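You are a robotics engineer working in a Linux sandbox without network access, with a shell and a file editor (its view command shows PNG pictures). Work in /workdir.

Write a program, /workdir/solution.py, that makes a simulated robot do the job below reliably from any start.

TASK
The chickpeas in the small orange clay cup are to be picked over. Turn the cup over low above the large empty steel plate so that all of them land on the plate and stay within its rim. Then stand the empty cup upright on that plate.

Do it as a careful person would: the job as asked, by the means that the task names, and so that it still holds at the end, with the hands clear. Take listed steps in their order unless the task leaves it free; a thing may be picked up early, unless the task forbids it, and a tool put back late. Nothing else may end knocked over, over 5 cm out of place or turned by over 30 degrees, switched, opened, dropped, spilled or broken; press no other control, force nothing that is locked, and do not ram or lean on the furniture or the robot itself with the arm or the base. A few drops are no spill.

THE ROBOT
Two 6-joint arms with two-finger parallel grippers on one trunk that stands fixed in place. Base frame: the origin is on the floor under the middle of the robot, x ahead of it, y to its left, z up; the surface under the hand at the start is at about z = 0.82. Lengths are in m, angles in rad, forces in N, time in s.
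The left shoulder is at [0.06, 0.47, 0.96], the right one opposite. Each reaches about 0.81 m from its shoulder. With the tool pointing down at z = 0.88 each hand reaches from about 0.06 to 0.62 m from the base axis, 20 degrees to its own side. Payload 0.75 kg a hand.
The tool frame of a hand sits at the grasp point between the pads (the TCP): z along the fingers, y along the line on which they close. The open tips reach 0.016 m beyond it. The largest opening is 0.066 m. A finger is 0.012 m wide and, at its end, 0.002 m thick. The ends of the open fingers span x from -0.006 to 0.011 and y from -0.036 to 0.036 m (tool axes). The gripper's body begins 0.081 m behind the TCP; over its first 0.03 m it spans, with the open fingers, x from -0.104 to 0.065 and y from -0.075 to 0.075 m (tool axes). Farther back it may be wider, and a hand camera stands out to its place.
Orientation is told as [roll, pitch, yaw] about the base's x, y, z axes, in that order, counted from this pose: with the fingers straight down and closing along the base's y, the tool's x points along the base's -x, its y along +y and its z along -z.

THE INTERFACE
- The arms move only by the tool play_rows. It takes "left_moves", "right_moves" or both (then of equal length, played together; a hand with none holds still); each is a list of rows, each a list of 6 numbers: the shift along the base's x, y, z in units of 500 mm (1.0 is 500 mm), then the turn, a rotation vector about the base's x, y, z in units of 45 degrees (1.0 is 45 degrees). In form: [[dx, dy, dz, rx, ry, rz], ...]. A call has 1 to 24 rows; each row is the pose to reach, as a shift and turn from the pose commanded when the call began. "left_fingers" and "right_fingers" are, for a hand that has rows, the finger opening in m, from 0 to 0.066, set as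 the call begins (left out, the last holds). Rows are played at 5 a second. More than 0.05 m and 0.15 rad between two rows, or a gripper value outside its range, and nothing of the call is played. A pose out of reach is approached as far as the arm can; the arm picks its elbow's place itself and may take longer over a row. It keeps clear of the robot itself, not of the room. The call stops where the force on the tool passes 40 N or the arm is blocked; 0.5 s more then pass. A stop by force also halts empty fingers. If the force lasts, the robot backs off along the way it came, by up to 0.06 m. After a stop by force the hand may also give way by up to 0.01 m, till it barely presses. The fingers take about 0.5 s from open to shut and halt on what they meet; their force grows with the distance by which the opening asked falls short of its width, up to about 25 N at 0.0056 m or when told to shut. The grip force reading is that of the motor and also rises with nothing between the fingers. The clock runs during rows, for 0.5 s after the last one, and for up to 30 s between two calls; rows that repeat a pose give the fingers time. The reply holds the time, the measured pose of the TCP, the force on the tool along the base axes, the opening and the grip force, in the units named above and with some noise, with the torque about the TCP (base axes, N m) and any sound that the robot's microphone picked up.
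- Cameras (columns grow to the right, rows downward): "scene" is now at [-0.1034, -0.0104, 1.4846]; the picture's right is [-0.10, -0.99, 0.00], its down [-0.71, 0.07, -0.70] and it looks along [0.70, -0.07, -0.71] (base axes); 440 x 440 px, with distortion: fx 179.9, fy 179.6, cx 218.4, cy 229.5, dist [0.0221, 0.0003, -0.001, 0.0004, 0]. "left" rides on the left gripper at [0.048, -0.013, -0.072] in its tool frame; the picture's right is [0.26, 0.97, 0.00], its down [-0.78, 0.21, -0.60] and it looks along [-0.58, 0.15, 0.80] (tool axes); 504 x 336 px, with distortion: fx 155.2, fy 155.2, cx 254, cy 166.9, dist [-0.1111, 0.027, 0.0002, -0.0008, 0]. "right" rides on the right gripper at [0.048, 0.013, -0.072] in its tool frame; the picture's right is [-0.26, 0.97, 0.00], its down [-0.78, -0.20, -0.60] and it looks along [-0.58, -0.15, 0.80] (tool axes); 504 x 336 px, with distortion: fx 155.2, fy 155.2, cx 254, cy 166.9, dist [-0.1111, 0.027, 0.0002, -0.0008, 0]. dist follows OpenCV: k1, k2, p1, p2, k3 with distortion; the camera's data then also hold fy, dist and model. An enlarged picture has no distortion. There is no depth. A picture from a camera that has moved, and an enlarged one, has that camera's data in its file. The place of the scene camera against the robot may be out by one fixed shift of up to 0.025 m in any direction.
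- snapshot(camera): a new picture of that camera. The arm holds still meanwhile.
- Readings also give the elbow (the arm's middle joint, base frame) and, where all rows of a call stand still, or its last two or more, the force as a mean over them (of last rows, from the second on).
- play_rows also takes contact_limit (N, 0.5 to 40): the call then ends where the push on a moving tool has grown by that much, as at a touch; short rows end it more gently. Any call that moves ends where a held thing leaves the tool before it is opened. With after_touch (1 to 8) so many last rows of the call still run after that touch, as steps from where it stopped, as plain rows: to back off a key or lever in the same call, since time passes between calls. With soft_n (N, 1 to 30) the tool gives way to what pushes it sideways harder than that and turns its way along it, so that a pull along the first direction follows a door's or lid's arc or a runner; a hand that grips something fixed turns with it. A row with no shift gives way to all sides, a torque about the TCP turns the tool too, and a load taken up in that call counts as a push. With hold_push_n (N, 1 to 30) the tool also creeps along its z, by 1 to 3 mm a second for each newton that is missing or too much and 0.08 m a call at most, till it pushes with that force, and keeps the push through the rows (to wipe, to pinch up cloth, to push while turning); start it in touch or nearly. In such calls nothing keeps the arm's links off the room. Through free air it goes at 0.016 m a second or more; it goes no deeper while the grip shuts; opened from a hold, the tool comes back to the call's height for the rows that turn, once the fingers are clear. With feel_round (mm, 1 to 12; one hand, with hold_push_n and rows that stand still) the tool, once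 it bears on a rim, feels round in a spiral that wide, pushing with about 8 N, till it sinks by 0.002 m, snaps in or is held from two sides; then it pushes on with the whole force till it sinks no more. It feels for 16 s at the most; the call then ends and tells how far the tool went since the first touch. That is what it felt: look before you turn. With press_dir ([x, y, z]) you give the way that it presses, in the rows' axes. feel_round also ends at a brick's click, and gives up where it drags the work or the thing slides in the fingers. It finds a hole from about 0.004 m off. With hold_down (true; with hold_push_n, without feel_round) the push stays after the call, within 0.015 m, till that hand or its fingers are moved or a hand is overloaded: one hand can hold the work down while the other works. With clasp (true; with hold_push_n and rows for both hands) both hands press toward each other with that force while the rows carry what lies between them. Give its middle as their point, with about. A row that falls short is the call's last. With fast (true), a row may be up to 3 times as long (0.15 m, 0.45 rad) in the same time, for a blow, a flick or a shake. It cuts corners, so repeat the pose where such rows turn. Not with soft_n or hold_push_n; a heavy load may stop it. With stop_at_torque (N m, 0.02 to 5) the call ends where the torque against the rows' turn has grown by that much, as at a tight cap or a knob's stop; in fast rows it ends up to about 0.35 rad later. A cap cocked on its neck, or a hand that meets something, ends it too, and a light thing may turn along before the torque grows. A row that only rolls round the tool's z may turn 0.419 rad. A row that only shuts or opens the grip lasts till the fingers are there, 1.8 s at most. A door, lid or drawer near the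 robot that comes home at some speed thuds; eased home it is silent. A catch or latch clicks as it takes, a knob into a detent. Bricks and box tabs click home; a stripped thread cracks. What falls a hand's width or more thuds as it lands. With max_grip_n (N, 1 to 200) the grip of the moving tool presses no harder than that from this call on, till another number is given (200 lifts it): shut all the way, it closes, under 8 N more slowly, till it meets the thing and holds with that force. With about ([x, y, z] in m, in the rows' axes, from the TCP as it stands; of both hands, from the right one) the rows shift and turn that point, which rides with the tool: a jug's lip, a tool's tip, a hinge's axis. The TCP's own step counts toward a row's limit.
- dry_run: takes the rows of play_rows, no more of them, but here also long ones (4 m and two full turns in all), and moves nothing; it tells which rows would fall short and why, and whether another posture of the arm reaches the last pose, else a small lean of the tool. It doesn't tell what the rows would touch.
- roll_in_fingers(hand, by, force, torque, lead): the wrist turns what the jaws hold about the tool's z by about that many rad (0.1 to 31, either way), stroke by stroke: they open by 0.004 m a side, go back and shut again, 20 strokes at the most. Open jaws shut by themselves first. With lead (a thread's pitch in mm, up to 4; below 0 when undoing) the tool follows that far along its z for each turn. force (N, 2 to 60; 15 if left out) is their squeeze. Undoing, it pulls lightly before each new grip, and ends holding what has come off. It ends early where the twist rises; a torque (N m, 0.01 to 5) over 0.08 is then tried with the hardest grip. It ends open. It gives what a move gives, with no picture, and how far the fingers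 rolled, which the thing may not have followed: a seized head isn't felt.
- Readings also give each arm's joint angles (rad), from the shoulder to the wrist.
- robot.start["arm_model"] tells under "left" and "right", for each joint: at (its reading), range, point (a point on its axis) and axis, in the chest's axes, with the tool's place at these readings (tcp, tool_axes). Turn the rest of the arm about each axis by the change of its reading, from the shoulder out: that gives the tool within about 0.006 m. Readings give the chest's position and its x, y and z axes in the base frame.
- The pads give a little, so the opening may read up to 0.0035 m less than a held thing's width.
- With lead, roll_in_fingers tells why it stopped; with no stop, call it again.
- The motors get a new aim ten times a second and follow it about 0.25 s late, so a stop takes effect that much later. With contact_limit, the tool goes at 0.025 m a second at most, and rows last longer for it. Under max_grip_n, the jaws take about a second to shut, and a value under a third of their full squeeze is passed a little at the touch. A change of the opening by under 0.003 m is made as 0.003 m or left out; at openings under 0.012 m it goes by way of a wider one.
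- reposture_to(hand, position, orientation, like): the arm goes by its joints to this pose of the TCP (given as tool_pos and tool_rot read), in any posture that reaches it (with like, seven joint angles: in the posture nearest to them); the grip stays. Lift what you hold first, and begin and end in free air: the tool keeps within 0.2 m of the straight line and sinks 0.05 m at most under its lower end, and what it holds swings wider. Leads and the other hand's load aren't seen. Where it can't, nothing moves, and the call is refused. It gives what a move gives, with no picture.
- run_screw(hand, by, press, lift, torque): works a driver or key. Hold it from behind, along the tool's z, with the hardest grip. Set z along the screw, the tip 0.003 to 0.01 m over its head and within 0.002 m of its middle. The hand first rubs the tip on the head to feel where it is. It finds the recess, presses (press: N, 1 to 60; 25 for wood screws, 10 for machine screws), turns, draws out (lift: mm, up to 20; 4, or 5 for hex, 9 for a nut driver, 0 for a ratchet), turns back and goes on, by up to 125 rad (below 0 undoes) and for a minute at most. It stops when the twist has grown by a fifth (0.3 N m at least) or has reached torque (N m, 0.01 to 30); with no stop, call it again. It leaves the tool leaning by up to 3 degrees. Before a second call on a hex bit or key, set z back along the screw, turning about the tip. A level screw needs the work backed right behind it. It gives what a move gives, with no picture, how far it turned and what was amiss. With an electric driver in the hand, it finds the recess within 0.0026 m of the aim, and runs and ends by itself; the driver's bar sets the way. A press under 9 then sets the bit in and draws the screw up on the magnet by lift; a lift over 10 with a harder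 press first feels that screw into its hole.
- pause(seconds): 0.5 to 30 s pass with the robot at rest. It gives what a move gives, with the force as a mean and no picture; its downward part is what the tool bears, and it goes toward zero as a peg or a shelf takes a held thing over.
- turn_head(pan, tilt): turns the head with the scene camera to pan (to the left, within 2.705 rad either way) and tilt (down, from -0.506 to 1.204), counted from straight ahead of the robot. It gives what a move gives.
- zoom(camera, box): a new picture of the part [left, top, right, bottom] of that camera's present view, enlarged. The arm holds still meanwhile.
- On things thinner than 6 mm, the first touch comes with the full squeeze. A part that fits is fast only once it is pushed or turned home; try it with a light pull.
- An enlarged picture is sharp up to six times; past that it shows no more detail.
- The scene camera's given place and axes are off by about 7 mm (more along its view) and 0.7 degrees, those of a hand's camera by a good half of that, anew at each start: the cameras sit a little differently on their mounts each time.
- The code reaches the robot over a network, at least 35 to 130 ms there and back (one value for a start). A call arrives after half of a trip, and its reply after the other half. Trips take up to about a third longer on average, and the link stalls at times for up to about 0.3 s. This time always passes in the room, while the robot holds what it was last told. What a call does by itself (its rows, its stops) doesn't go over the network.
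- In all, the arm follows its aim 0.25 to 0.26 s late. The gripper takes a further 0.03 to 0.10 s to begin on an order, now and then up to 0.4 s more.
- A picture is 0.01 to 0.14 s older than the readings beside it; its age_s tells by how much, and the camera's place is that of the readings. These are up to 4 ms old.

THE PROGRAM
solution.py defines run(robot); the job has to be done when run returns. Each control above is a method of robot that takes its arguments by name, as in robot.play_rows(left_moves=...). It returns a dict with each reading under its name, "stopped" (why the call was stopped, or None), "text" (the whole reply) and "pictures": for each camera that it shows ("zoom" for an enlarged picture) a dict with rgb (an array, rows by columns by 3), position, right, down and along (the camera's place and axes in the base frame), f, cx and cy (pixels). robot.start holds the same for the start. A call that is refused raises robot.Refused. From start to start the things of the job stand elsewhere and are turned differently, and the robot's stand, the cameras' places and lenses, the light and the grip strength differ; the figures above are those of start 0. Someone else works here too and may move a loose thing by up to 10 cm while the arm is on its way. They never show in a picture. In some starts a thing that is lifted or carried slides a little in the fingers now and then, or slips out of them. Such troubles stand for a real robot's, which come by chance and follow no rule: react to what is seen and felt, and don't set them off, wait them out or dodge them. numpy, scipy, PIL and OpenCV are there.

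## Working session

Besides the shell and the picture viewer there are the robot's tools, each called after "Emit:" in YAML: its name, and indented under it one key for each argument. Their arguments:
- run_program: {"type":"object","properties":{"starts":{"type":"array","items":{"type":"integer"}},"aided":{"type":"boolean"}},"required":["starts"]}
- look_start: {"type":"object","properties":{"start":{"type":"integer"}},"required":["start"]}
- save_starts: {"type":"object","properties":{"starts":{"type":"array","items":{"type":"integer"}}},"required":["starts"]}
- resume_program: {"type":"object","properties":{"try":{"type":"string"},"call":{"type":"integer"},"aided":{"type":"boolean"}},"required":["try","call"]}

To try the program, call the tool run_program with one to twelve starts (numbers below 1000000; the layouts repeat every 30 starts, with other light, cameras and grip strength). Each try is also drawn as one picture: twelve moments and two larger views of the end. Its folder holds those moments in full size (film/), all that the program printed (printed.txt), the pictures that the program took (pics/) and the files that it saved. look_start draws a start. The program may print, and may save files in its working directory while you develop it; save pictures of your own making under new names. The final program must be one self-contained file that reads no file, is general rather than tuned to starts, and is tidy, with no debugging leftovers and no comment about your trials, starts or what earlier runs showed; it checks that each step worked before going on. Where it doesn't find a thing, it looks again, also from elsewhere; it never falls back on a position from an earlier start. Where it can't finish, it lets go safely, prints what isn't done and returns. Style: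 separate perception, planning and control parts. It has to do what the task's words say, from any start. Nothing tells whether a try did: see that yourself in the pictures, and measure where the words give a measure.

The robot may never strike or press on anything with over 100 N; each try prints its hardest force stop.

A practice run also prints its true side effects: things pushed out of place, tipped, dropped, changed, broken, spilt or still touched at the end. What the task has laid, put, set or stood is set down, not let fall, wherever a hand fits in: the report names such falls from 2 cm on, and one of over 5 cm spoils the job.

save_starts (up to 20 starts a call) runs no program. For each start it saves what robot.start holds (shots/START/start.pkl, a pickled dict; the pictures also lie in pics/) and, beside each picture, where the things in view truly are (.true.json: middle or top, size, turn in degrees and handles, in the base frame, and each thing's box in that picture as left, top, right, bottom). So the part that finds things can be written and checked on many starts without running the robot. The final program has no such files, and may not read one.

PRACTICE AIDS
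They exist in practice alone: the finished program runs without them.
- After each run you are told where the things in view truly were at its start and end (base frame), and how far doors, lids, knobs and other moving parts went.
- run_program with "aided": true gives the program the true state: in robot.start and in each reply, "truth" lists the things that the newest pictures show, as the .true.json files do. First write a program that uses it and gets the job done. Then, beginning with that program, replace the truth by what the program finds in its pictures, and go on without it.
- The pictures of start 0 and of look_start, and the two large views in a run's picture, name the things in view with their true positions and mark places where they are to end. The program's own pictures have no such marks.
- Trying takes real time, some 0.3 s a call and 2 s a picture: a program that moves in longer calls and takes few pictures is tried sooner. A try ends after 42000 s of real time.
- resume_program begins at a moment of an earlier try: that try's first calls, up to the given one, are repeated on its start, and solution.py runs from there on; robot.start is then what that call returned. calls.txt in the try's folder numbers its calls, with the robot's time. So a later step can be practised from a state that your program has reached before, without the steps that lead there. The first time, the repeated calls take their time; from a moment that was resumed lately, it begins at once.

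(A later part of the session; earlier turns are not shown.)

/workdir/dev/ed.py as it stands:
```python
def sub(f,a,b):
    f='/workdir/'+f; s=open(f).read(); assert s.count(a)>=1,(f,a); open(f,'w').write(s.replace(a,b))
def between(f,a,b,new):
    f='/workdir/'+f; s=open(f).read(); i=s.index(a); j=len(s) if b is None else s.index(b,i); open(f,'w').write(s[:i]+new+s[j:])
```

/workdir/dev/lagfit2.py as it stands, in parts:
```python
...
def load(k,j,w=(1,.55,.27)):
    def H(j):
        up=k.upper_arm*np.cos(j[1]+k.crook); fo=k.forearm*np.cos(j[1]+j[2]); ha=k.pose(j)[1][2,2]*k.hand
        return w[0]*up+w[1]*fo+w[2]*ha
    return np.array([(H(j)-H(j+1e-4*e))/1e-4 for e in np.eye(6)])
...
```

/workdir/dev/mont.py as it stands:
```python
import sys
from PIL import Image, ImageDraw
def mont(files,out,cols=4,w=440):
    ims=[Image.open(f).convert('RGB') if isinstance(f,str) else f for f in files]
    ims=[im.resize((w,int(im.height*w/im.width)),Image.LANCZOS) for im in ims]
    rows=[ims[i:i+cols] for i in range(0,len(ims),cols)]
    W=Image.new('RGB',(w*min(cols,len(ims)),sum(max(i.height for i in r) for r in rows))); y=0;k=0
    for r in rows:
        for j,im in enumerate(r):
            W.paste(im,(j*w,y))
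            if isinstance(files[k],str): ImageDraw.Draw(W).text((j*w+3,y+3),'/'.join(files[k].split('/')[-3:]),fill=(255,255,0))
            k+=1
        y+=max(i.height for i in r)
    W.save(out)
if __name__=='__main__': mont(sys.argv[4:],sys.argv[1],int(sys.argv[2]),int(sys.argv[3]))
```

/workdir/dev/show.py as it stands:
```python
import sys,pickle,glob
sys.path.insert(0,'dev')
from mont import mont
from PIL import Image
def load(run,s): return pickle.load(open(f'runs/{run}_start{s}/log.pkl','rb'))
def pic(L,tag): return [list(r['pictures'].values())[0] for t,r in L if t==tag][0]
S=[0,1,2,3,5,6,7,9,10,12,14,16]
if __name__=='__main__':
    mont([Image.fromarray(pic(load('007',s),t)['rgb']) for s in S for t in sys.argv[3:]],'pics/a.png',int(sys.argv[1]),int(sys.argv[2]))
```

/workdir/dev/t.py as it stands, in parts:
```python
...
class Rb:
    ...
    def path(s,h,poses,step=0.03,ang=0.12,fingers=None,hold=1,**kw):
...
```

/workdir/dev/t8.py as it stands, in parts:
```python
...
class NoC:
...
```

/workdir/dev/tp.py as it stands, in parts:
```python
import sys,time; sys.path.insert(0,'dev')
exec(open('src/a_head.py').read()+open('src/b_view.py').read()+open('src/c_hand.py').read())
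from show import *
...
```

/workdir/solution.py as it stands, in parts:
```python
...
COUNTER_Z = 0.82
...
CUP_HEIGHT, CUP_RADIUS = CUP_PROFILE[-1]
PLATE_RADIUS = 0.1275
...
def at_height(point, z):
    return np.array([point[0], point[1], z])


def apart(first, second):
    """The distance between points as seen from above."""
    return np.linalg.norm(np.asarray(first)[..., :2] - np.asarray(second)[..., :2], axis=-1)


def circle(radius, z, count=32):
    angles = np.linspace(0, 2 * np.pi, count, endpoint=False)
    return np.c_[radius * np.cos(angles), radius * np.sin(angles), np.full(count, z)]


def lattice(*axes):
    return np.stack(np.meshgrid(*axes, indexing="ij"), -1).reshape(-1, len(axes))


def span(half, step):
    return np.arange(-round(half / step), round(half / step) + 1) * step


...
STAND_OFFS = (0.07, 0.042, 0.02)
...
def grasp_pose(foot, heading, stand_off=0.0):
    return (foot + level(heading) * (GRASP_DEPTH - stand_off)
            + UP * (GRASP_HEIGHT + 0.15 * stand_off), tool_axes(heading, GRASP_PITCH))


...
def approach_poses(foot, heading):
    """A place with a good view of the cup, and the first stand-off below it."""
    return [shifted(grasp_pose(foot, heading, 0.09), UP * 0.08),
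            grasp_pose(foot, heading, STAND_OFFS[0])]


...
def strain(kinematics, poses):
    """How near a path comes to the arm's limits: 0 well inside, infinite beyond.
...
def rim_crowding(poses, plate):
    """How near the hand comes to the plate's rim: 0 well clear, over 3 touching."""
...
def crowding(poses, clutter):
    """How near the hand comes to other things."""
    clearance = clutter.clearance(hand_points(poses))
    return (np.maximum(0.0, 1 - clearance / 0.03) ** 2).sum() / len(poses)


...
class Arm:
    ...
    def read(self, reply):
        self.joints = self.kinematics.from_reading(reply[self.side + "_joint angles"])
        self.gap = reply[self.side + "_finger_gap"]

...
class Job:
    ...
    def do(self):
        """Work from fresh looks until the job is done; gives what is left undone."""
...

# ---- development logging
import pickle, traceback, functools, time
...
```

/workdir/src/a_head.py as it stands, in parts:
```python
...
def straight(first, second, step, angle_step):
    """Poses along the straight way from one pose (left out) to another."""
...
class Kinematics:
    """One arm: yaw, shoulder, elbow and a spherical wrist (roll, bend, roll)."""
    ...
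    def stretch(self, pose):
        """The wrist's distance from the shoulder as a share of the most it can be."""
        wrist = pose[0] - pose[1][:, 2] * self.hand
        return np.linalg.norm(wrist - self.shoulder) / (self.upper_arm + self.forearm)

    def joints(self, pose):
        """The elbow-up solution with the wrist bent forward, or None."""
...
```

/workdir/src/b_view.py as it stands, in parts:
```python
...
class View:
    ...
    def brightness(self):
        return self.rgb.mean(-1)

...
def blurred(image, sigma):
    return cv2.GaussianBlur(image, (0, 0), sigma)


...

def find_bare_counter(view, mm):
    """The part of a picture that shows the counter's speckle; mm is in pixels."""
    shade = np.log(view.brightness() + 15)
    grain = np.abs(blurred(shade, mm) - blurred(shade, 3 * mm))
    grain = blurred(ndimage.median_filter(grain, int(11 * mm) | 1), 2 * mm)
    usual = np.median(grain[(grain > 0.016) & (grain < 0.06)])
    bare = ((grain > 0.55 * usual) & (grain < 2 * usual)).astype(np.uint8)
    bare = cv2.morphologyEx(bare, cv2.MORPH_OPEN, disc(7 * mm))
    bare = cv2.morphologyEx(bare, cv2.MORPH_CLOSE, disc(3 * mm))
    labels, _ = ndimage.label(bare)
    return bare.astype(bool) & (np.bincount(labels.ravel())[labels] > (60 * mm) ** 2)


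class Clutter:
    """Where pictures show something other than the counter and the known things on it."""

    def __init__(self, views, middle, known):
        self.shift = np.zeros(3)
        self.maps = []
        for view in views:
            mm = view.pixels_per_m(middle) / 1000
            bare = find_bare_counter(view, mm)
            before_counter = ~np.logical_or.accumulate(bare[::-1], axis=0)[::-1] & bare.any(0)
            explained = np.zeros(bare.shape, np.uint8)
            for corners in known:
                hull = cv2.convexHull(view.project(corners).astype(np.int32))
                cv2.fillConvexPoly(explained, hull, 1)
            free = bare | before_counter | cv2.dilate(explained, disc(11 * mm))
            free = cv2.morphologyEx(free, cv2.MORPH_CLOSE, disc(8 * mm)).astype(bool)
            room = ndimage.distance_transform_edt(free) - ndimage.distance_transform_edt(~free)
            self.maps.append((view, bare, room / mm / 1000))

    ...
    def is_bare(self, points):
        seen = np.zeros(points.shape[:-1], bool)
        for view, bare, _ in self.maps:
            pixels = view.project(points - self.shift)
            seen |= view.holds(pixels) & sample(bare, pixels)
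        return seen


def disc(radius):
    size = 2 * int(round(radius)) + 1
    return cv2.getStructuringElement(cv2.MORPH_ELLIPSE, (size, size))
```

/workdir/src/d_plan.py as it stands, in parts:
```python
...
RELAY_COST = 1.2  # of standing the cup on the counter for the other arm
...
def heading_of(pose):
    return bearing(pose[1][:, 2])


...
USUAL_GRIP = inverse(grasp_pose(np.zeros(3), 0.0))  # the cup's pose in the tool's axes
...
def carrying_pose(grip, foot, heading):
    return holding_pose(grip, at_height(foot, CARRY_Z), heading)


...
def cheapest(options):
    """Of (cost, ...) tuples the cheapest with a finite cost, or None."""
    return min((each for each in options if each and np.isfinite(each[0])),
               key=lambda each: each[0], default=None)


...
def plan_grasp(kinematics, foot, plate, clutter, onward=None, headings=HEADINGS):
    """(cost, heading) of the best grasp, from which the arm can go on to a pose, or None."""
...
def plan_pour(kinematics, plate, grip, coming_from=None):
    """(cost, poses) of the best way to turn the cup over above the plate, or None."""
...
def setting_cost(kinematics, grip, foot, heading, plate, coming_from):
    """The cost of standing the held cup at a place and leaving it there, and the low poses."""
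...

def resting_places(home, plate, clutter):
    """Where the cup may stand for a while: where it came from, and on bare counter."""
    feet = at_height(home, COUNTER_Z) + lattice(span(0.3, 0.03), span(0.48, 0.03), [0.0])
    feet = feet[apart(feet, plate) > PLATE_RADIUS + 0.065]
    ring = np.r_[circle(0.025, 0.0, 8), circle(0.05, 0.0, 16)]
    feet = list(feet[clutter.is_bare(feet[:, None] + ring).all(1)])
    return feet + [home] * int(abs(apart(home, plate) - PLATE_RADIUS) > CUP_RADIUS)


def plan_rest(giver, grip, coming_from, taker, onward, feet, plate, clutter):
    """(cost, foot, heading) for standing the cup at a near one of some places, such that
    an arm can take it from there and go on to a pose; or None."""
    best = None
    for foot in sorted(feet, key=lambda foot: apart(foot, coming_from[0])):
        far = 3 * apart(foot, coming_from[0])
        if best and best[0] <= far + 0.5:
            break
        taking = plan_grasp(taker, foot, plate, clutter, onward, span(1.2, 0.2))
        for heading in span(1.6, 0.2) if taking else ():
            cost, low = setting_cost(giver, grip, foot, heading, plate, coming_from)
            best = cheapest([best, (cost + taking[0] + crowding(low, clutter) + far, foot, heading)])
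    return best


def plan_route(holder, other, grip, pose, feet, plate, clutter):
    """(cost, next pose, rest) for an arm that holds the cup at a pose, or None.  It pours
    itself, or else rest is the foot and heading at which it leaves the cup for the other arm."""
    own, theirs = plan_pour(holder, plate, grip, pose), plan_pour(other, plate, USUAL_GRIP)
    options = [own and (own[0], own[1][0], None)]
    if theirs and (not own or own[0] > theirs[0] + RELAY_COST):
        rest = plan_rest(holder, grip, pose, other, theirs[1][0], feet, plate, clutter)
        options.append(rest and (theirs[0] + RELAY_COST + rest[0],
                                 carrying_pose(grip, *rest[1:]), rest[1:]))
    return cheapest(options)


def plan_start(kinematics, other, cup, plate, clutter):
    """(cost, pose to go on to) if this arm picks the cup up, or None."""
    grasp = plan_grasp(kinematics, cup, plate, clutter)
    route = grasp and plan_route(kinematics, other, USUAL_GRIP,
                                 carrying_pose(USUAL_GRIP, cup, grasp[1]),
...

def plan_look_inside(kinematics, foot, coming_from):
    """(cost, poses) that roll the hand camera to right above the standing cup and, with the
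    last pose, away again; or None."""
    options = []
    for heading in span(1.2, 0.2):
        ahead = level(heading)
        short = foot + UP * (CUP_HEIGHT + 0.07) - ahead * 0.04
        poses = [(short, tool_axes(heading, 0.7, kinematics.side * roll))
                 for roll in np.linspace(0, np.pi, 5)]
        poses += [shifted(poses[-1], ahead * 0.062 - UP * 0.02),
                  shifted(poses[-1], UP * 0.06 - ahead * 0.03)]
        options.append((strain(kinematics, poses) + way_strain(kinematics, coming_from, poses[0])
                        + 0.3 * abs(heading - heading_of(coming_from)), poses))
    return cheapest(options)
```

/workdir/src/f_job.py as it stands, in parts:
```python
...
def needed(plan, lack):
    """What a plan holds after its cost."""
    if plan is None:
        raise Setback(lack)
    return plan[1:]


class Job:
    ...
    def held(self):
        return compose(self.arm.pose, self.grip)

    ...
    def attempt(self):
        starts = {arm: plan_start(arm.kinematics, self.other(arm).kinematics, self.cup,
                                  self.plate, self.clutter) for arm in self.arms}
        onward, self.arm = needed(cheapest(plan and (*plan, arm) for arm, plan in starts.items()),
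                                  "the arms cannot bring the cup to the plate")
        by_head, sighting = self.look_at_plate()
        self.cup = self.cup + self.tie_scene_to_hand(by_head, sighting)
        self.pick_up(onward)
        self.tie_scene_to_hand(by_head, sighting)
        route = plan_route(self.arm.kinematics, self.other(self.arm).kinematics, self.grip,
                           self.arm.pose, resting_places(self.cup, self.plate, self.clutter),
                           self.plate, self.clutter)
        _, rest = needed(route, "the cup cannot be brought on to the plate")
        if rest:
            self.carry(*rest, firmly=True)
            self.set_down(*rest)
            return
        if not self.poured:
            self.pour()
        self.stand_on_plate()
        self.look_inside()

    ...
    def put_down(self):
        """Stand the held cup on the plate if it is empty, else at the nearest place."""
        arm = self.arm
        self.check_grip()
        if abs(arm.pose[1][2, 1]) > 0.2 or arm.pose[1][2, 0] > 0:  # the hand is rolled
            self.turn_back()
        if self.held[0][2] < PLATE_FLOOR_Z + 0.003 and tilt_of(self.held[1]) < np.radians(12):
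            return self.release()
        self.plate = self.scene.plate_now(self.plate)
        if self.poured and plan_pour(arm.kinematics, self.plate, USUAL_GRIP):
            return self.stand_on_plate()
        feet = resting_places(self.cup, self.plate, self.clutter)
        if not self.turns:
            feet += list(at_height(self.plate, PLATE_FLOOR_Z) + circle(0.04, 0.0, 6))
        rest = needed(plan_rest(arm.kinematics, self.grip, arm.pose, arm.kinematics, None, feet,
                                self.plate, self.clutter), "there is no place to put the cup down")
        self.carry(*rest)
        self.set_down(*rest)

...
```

View /workdir/pics/a.png

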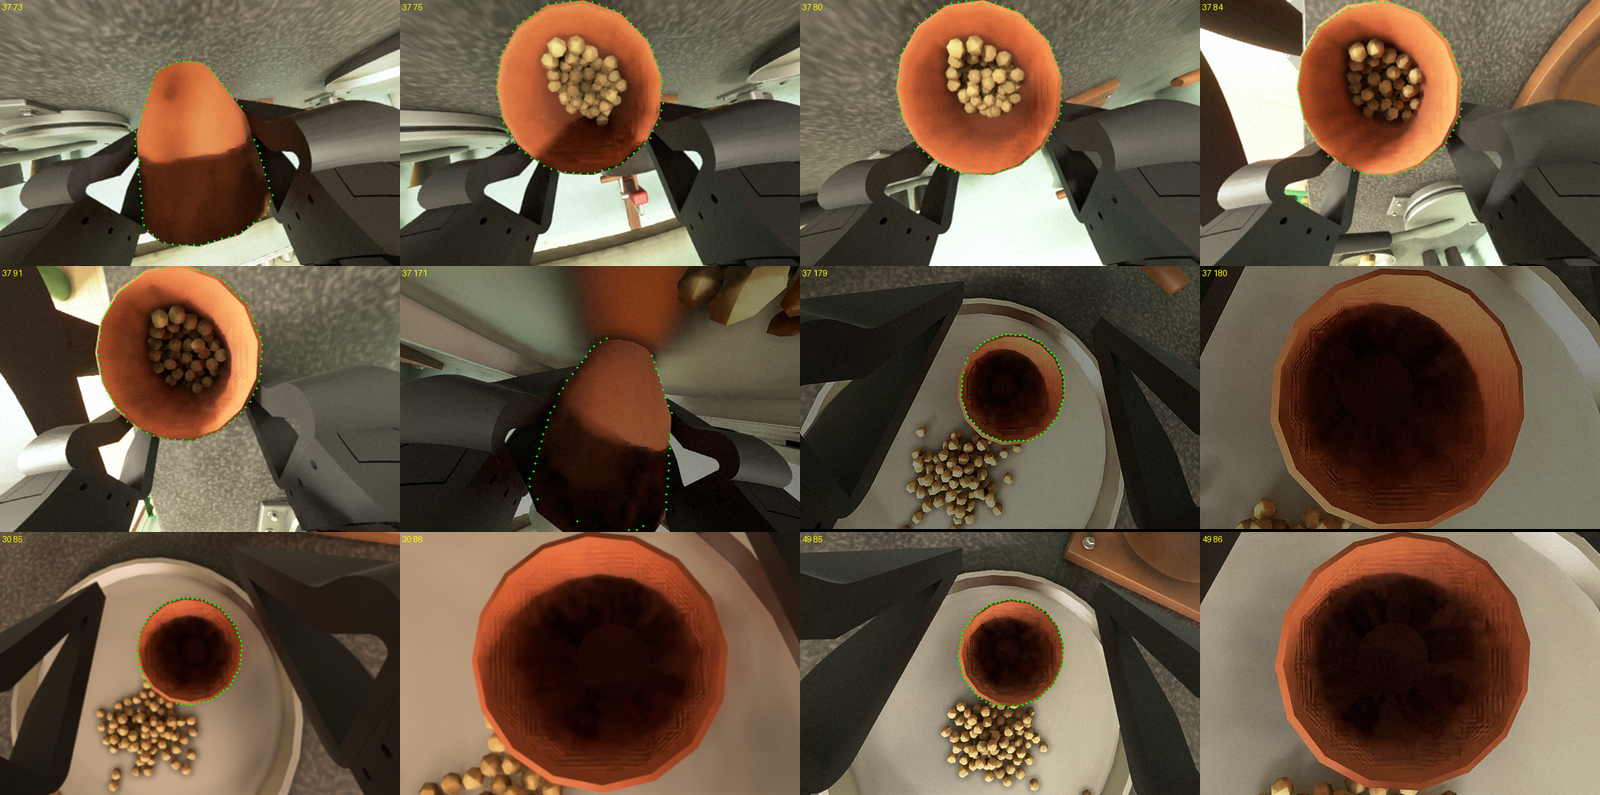

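```bash
cd /workdir && for r in 014_start12 014_start18 014_start19; do echo == $r; grep -E "HELD" runs/$r/trace.txt | sed -E 's/.*t=([0-9.]+) mid\(f,l,up\) \[(.*)\] pitch ([-0-9.]+).*gap (.*)/\1 \2 \3 \4/' | awk '{printf "%d:%.0f/%.0f/%.0f ", $1,$4,$5,$6*1000}'; echo; done; ls runs/016_start18 runs/017_start18 runs/018_start18; cat runs/016_start18/printed.txt runs/017_start18/printed.txt runs/018_start18/printed.txt | cut -c1-200 | head -60; cat dev/exp_slip.py
```

```text
== 014_start12
29:3/36/56 32:1/37/56 34:1/37/56 35:2/36/56 43:1/36/54 45:1/35/54 47:1/35/54 48:1/36/54 57:1/36/54 59:-0/37/54 61:-0/38/54 62:-0/38/54 71:-1/38/53 73:-1/38/53 75:-1/38/53 76:-1/38/53 87:3/38/53 89:3/38/53 91:3/38/53 92:3/38/53 101:-1/37/53 103:-1/37/53 105:-1/37/53 106:-1/37/53 114:-1/37/53 116:-1/37/53 117:-1/37/53 119:-1/37/53 129:0/37/53 
== 014_start18
31:-1/36/56 34:-1/37/56 36:-1/37/56 37:-1/37/56 46:-1/37/56 48:-1/36/56 49:-0/38/55 51:-0/37/55 59:1/38/55 60:1/36/55 62:1/39/55 64:2/36/55 72:1/38/55 74:1/36/55 75:1/38/55 77:1/36/55 87:-0/38/55 88:2/35/55 90:-0/37/55 92:2/36/55 100:0/35/54 102:1/39/53 103:1/39/53 105:1/39/53 114:-1/36/53 116:-1/36/53 118:-1/36/53 119:-1/37/53 129:-2/36/54 130:0/40/53 132:2/39/53 134:0/40/53 143:-0/37/53 144:2/35/53 146:-0/38/53 148:-0/37/53 157:0/37/53 
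== 014_start19
34:2/36/56 36:-19/37/58 38:-18/38/57 40:-18/38/57 50:-1/36/56 52:-4/40/56 54:-1/36/56 56:-0/38/54 64:-0/37/54 66:-12/56/56 68:-20/59/56 70:-20/59/56 81:-1/37/53 83:-1/37/53 84:-1/37/53 86:-1/37/53 96:-4/40/53 98:2/40/52 100:2/40/52 101:2/40/52 111:-2/37/53 113:-2/36/53 115:-2/37/53 116:-2/37/53 125:-2/37/53 127:-1/39/53 128:-1/39/53 130:-1/39/53 139:-1/38/53 141:-1/38/53 142:-2/46/52 144:4/45/52 154:0/37/53 156:-3/40/53 158:0/37/53 160:0/37/53 168:-4/40/53 170:0/37/53 172:0/37/53 174:-3/40/53 184:-1/40/53 186:-1/40/53 
runs/016_start18:
calls.txt
film
film.png
pics
printed.txt
solution.py

runs/017_start18:
calls.txt
film
film.png
pics
printed.txt
solution.py

runs/018_start18:
calls.txt
film
film.png
pics
printed.txt
solution.py
138.7 [0.5179, -0.1637, 0.8587] 0.0659 0.1  ([0.494, -0.159, 0.855], 0)
140.5 [0.519, -0.1631, 0.8586] 0.0529 27.2  ([0.495, -0.159, 0.855], 0)
142.1 [0.5172, -0.1644, 0.8914] 0.0529 26.5  ([0.494, -0.16, 0.89], 3)
143.9 [0.5199, -0.0749, 0.9113] 0.0554 26.6  ([0.504, -0.071, 0.883], 24)
145.5 [0.5202, -0.1616, 0.8966] 0.0554 27.5  ([0.503, -0.159, 0.868], 23)
147.2 [0.5206, -0.0756, 0.9121] 0.0554 26.6  ([0.505, -0.071, 0.883], 24)
148.8 [0.5198, -0.1616, 0.8967] 0.0554 26.8  ([0.503, -0.158, 0.868], 23)
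150.5 [0.5207, -0.0763, 0.9121] 0.0547 27.4  ([0.504, -0.072, 0.886], 26)
152.2 [0.5193, -0.1618, 0.8976] 0.0547 27.1  ([0.501, -0.159, 0.871], 26)
153.8 [0.5205, -0.0758, 0.9123] 0.0547 26.9  ([0.503, -0.071, 0.886], 26)
155.5 [0.5199, -0.1623, 0.8979] 0.0547 27.2  ([0.502, -0.159, 0.872], 26)
138.7 [0.5175, -0.1639, 0.8476] 0.0659 0.2  ([0.494, -0.159, 0.855], 0)
139.9 [0.5188, -0.1628, 0.8475] 0.0515 26.6  ([0.495, -0.159, 0.855], 0)
141.6 [0.5168, -0.165, 0.8814] 0.0511 26.3  ([0.495, -0.16, 0.891], 2)
143.2 [0.5197, -0.0754, 0.9013] 0.0511 26.3  ([0.498, -0.07, 0.911], 2)
144.9 [0.5191, -0.1614, 0.8861] 0.0511 26.8  ([0.497, -0.157, 0.895], 2)
146.6 [0.52, -0.0757, 0.9022] 0.0511 26.2  ([0.498, -0.071, 0.911], 2)
138.7 [0.5175, -0.1639, 0.8476] 0.0659 0.2  ([0.494, -0.159, 0.855], 0)
141.0 [0.5189, -0.1627, 0.8475] 0.0515 27.3  ([0.495, -0.159, 0.855], 0)
142.7 [0.5169, -0.1647, 0.8808] 0.0511 27.1  ([0.494, -0.16, 0.89], 2)
144.3 [0.52, -0.0755, 0.901] 0.0511 27.1  ([0.498, -0.07, 0.91], 2)
145.9 [0.5198, -0.1617, 0.8861] 0.0504 24.1  ([0.497, -0.157, 0.897], 1)
147.6 [0.5205, -0.0754, 0.9016] 0.0504 24.0  ([0.499, -0.071, 0.912], 3)
import numpy as np
def cup(r):
    for t in r.get('truth') or []:
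        if 'cup' in str(t.get('name')): return {k:v for k,v in t.items() if k not in('name','box','size')}
def show(robot,r,tag=''):
    s=robot.snapshot(camera='left')
    print(tag,r['t'],r['left_tool_pos'],r['left_finger_gap'],r['left_grasp_force'],(r['stopped'] or '')[:60],cup(s))
def run(robot):
    rows=np.array([[ 0.0042, -0.0046,  0.0733, -0.0351, -0.0112,  0.0049],
       [ 0.005 , -0.0031,  0.095 , -0.0296, -0.006 ,  0.0054],
       [ 0.0058, -0.0016,  0.1166, -0.024 , -0.0008,  0.006 ],
       [ 0.0065, -0.0001,  0.1383, -0.0185,  0.0045,  0.0066],
       [ 0.0065, -0.0001,  0.1383, -0.0185,  0.0045,  0.0066]])
    PRE
    show(robot,r,'shut')
    r=robot.play_rows(left_moves=rows.tolist()); show(robot,r,'lift')
    for i in range(2):
        r=robot.play_rows(left_moves=[[0,k*0.015/0.5*(1 if i%2==0 else -1),0,0,0,0] for k in range(1,6)]); show(robot,r)
```

```bash
cd /workdir && cat > dev/t11.py <<'E'
import sys; sys.path.insert(0,'dev')
from t8 import *
st=pickle.load(open('shots/7/start.pkl','rb')); k=Kinematics(st,'left')
print(k.upper_arm,k.forearm,k.hand,k.shoulder,k.limits)
cup=np.array([.3884,-.0963,.82]); pl=np.array([.4072,.2839,.846])
g=plan_grasp(k,cup,pl,NoC()); print(g)
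p=plan_pour(k,pl,USUAL_GRIP); print(p[0],heading_of(p[1][0]))
for h in(g[1],-.5,-.3):
    a=carrying_pose(USUAL_GRIP,cup,h)
    print(h,[(round(k.stretch(x),2),None if k.joints(x) is None else round(k.joints(x)[4],2),None if k.joints(x) is None else round(k.joints(x)[3],2)) for x in straight(a,p[1][0],.05,.25)])
    print(plan_pour(k,pl,USUAL_GRIP,a) is not None)
E
python dev/t11.py | sed 's/np.float64//g'
```

```text
0.3058486063398033 0.30008705403599134 0.19981203667447062 [0.06 0.47 0.96] [[-3.05  3.05]
 [-1.82  1.22]
 [ 0.03  3.11]
 [-3.05  3.05]
 [-1.83  2.2 ]
 [-3.05  3.05]]
((0.28802735314966016), (-0.49999999999999867))
0.030000000000000557 0.10000000000000187
-0.49999999999999867 [((0.84), (0.64), (1.0)), ((0.79), (0.63), (1.11)), ((0.73), (0.63), (1.21)), ((0.68), (0.63), (1.28)), ((0.63), (0.62), (1.35)), ((0.59), (0.62), (1.41)), ((0.55), (0.61), (1.47)), ((0.51), (0.59), (1.53))]
True
-0.5 [((0.84), (0.64), (1.0)), ((0.79), (0.63), (1.11)), ((0.73), (0.63), (1.21)), ((0.68), (0.63), (1.28)), ((0.63), (0.62), (1.35)), ((0.59), (0.62), (1.41)), ((0.55), (0.61), (1.47)), ((0.51), (0.59), (1.53))]
True
-0.3 [((0.87), (0.83), (0.98)), ((0.81), (0.78), (1.07)), ((0.75), (0.75), (1.15)), ((0.7), (0.72), (1.22)), ((0.65), (0.69), (1.29)), ((0.6), (0.66), (1.37)), ((0.55), (0.63), (1.45)), ((0.51), (0.59), (1.53))]
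True
```

```bash
cd /workdir && cat > dev/replay.py <<'E'
"""replay(run,start,upto) -> (namespace, job): re-runs that try's solution.py on its logged replies up to call `upto`."""
import pickle,numpy as np
class Stop(BaseException): pass
def replay(run,s,upto,src=None,patch=None):
    LOG,F=pickle.load(open(f'/workdir/runs/{run}_start{s}/log.pkl','rb'))
    code=open(src or f'/workdir/runs/{run}_start{s}/solution.py').read().split('# ---- development logging')[0]
    import sys,types; m=types.ModuleType('sol'); sys.modules['sol']=m; ns=m.__dict__; exec(code,ns)
    if patch: patch(ns)
    class R:
        start=LOG[0][2]; i=0
        class Refused(Exception): pass
        def __getattr__(self,n):
            def f(**k):
                R.i+=1
                if R.i>upto or R.i>=len(LOG): raise Stop
                assert LOG[R.i][0]==n,(R.i,n,LOG[R.i][0]); return LOG[R.i][2]
            return f
    job=ns['Job'](R())
    try: job.do()
    except Stop: pass
    return ns,job
E
cat > dev/t12.py <<'E'
import sys; sys.path.insert(0,'dev')
from replay import *
from mont import mont
from PIL import Image
ns,job=replay('019',37,50); globals().update({k:v for k,v in ns.items() if not k.startswith('__')})
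k=job.arms[1].kinematics
print(job.cup,job.plate,plan_grasp(k,job.cup,job.plate,job.clutter))
for h in np.arange(-1.9,.3,.2):
    low=[grasp_pose(job.cup,h,b) for b in (*STAND_OFFS,0)]
    print('%.1f'%h,strain(k,approach_poses(job.cup,h)+low),crowding(low,job.clutter),rim_crowding(low,job.plate))
ims=[]
for v,bare,room in job.clutter.maps:
    im=v.rgb.copy(); im[room<0]=im[room<0]*.5+[127,0,0]; im[bare]=im[bare]*.8+[0,50,0]; ims.append(Image.fromarray(im.astype(np.uint8)))
mont(ims,'pics/a.png',2,500)
E
python dev/t12.py
```

```text
[ 0.38837782 -0.09630447  0.81999489] [0.40718683 0.28394954 0.846     ] (np.float64(0.46456603724733536), np.float64(-1.4999999999999996))
-1.9 1.6768768082299814 0.6706266671759602 0.0
-1.7 0.6585187314390822 0.10070635724969108 0.0
-1.5 0.15999352723652827 0.004572510010805344 0.0
-1.3 inf 0.2695204949127703 0.0
-1.1 inf 0.9355976743212424 0.0
-0.9 inf 0.9169015091425012 0.0
-0.7 0.6451720523438482 0.2895652065996787 0.0
-0.5 0.18402626431962393 0.9683068102603269 0.0
-0.3 1.095747771291717 0.19354476973691573 0.0
-0.1 inf 0.8872982380097679 0.0
0.1 inf 0.3868608466852026 0.0
```

View /workdir/pics/a.png

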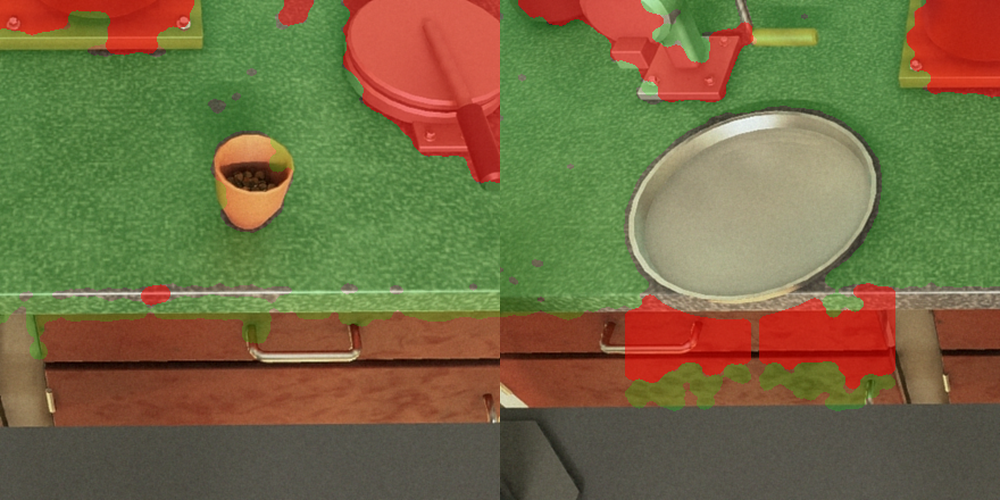

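```bash
cd /workdir && cat > /tmp/e4.py <<'E'
import sys; sys.path.insert(0,'/workdir/dev')
from ed import *
between('src/b_view.py','def find_bare_counter(','class Clutter:','''def large_parts(mask, least_area):
    labels, _ = ndimage.label(mask)
    return (labels > 0) & (np.bincount(labels.ravel())[labels] > least_area)


def find_bare_counter(view, mm):
    """The part of a picture that shows the counter's dark speckle; mm is in pixels."""
    shade = np.log(view.brightness() + 15)
    grain = np.abs(blurred(shade, mm) - blurred(shade, 3 * mm))
    grain = blurred(ndimage.median_filter(grain, int(11 * mm) | 1), 2 * mm)
    usual = np.median(grain[(grain > 0.016) & (grain < 0.06)])
    speckled = (grain > 0.55 * usual) & (grain < 2 * usual)
    shade, redness = blurred(shade, 3 * mm), blurred(view.redness(), 2 * mm)
    bare = (speckled & (shade < np.median(shade[speckled]) + 0.42)
            & (redness < np.percentile(redness[speckled], 25) + 0.055)).astype(np.uint8)
    bare = cv2.morphologyEx(bare, cv2.MORPH_OPEN, disc(7 * mm))
    return large_parts(cv2.morphologyEx(bare, cv2.MORPH_CLOSE, disc(3 * mm)), (60 * mm) ** 2)


''')
sub('src/b_view.py','''            free = cv2.morphologyEx(free, cv2.MORPH_CLOSE, disc(8 * mm)).astype(bool)
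''','''            free = cv2.morphologyEx(free, cv2.MORPH_CLOSE, disc(8 * mm))
            free = ~large_parts(free == 0, (28 * mm) ** 2)
''')
between('src/d_plan.py','def resting_places(','def plan_look_inside(','''def resting_places(home, plate, clutter):
    """Where the cup may stand for a while: where it came from, and on bare counter."""
    feet = at_height(home, COUNTER_Z) + lattice(span(0.3, 0.03), span(0.48, 0.03), [0.0])
    feet = feet[apart(feet, plate) > PLATE_RADIUS + 0.065]
    margin = np.r_[circle(0.025, 0.0, 8), circle(0.05, 0.0, 16), [[-0.085, 0.0, 0.0]]]
    feet = list(feet[clutter.is_bare(feet[:, None] + margin).all(1)])
    return feet + [home] * int(abs(apart(home, plate) - PLATE_RADIUS) > CUP_RADIUS)


def plan_rest(giver, grip, coming_from, taker, onward, here, feet, plate, clutter):
    """(cost, foot, heading) for standing the cup at one of some places near here, such that
    an arm can take it from there and go on to a pose; or None."""
    best = None
    for foot in sorted(feet, key=lambda foot: apart(foot, here)):
        far = 3 * apart(foot, here)
        if best and best[0] <= far + 0.3:
            break
        taking = plan_grasp(taker, foot, plate, clutter, onward, span(1.2, 0.2))
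        for heading in span(1.6, 0.2) if taking else ():
            cost, low = setting_cost(giver, grip, foot, heading, plate, coming_from)
            cost += taking[0] + crowding(low, clutter) + far
            best = cheapest([best, (cost, foot, heading)])
    return best


def plan_route(holder, other, grip, coming_from, cup, plate, clutter):
    """(cost, next pose, rest) for an arm that has lifted the cup, or None.  It pours itself,
    or else rest is the foot and heading at which it leaves the cup for the other arm."""
    own, theirs = plan_pour(holder, plate, grip, coming_from), plan_pour(other, plate, USUAL_GRIP)
    options = [own and (own[0], own[1][0], None)]
    if theirs and (not own or own[0] > theirs[0] + RELAY_COST):
        rest = plan_rest(holder, grip, coming_from, other, theirs[1][0], cup,
                         resting_places(cup, plate, clutter), plate, clutter)
        options.append(rest and (theirs[0] + RELAY_COST + rest[0],
                                 carrying_pose(grip, *rest[1:]), rest[1:]))
    return cheapest(options)


def plan_start(kinematics, other, cup, plate, clutter):
    """(cost, pose to go on to) if this arm picks the cup up, or None."""
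    route = (plan_grasp(kinematics, cup, plate, clutter)
             and plan_route(kinematics, other, USUAL_GRIP, None, cup, plate, clutter))
    grasp = route and plan_grasp(kinematics, cup, plate, clutter, route[1])
    return grasp and (grasp[0] + route[0], route[1])


''')
sub('src/f_job.py','''                           self.arm.pose, resting_places(self.cup, self.plate, self.clutter),
                           self.plate, self.clutter)''','''                           self.arm.pose, self.cup, self.plate, self.clutter)''')
sub('src/f_job.py','''        rest = needed(plan_rest(arm.kinematics, self.grip, arm.pose, arm.kinematics, None, feet,
                                self.plate, self.clutter), "there is no place to put the cup down")
''','''        rest = needed(plan_rest(arm.kinematics, self.grip, arm.pose, arm.kinematics, None,
                                self.held[0], feet, self.plate, self.clutter),
                      "there is no place to put the cup down")
''')
E
python /tmp/e4.py; dev/build.sh dev
cat > dev/t13.py <<'E'
"""clutter maps of the first survey: t13.py RUN:start,start ..."""
import sys; sys.path.insert(0,'dev')
from replay import *
from mont import mont
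from PIL import Image
ims=[]
for a in sys.argv[1:]:
  run,ss=a.split(':')
  for s in ss.split(','):
    ns,job=replay(run,s,9,src='solution.py')
    for v,bare,room in job.clutter.maps:
        im=v.rgb.copy(); im[room<0]=im[room<0]*.5+[127,0,0]; im[bare]=im[bare]*.8+[0,50,0]; ims.append(Image.fromarray(im.astype(np.uint8)))
mont(ims,'pics/a.png',min(6,len(ims)),280)
E
python dev/t13.py 019:30,37,49
```

```text
(no output)
```

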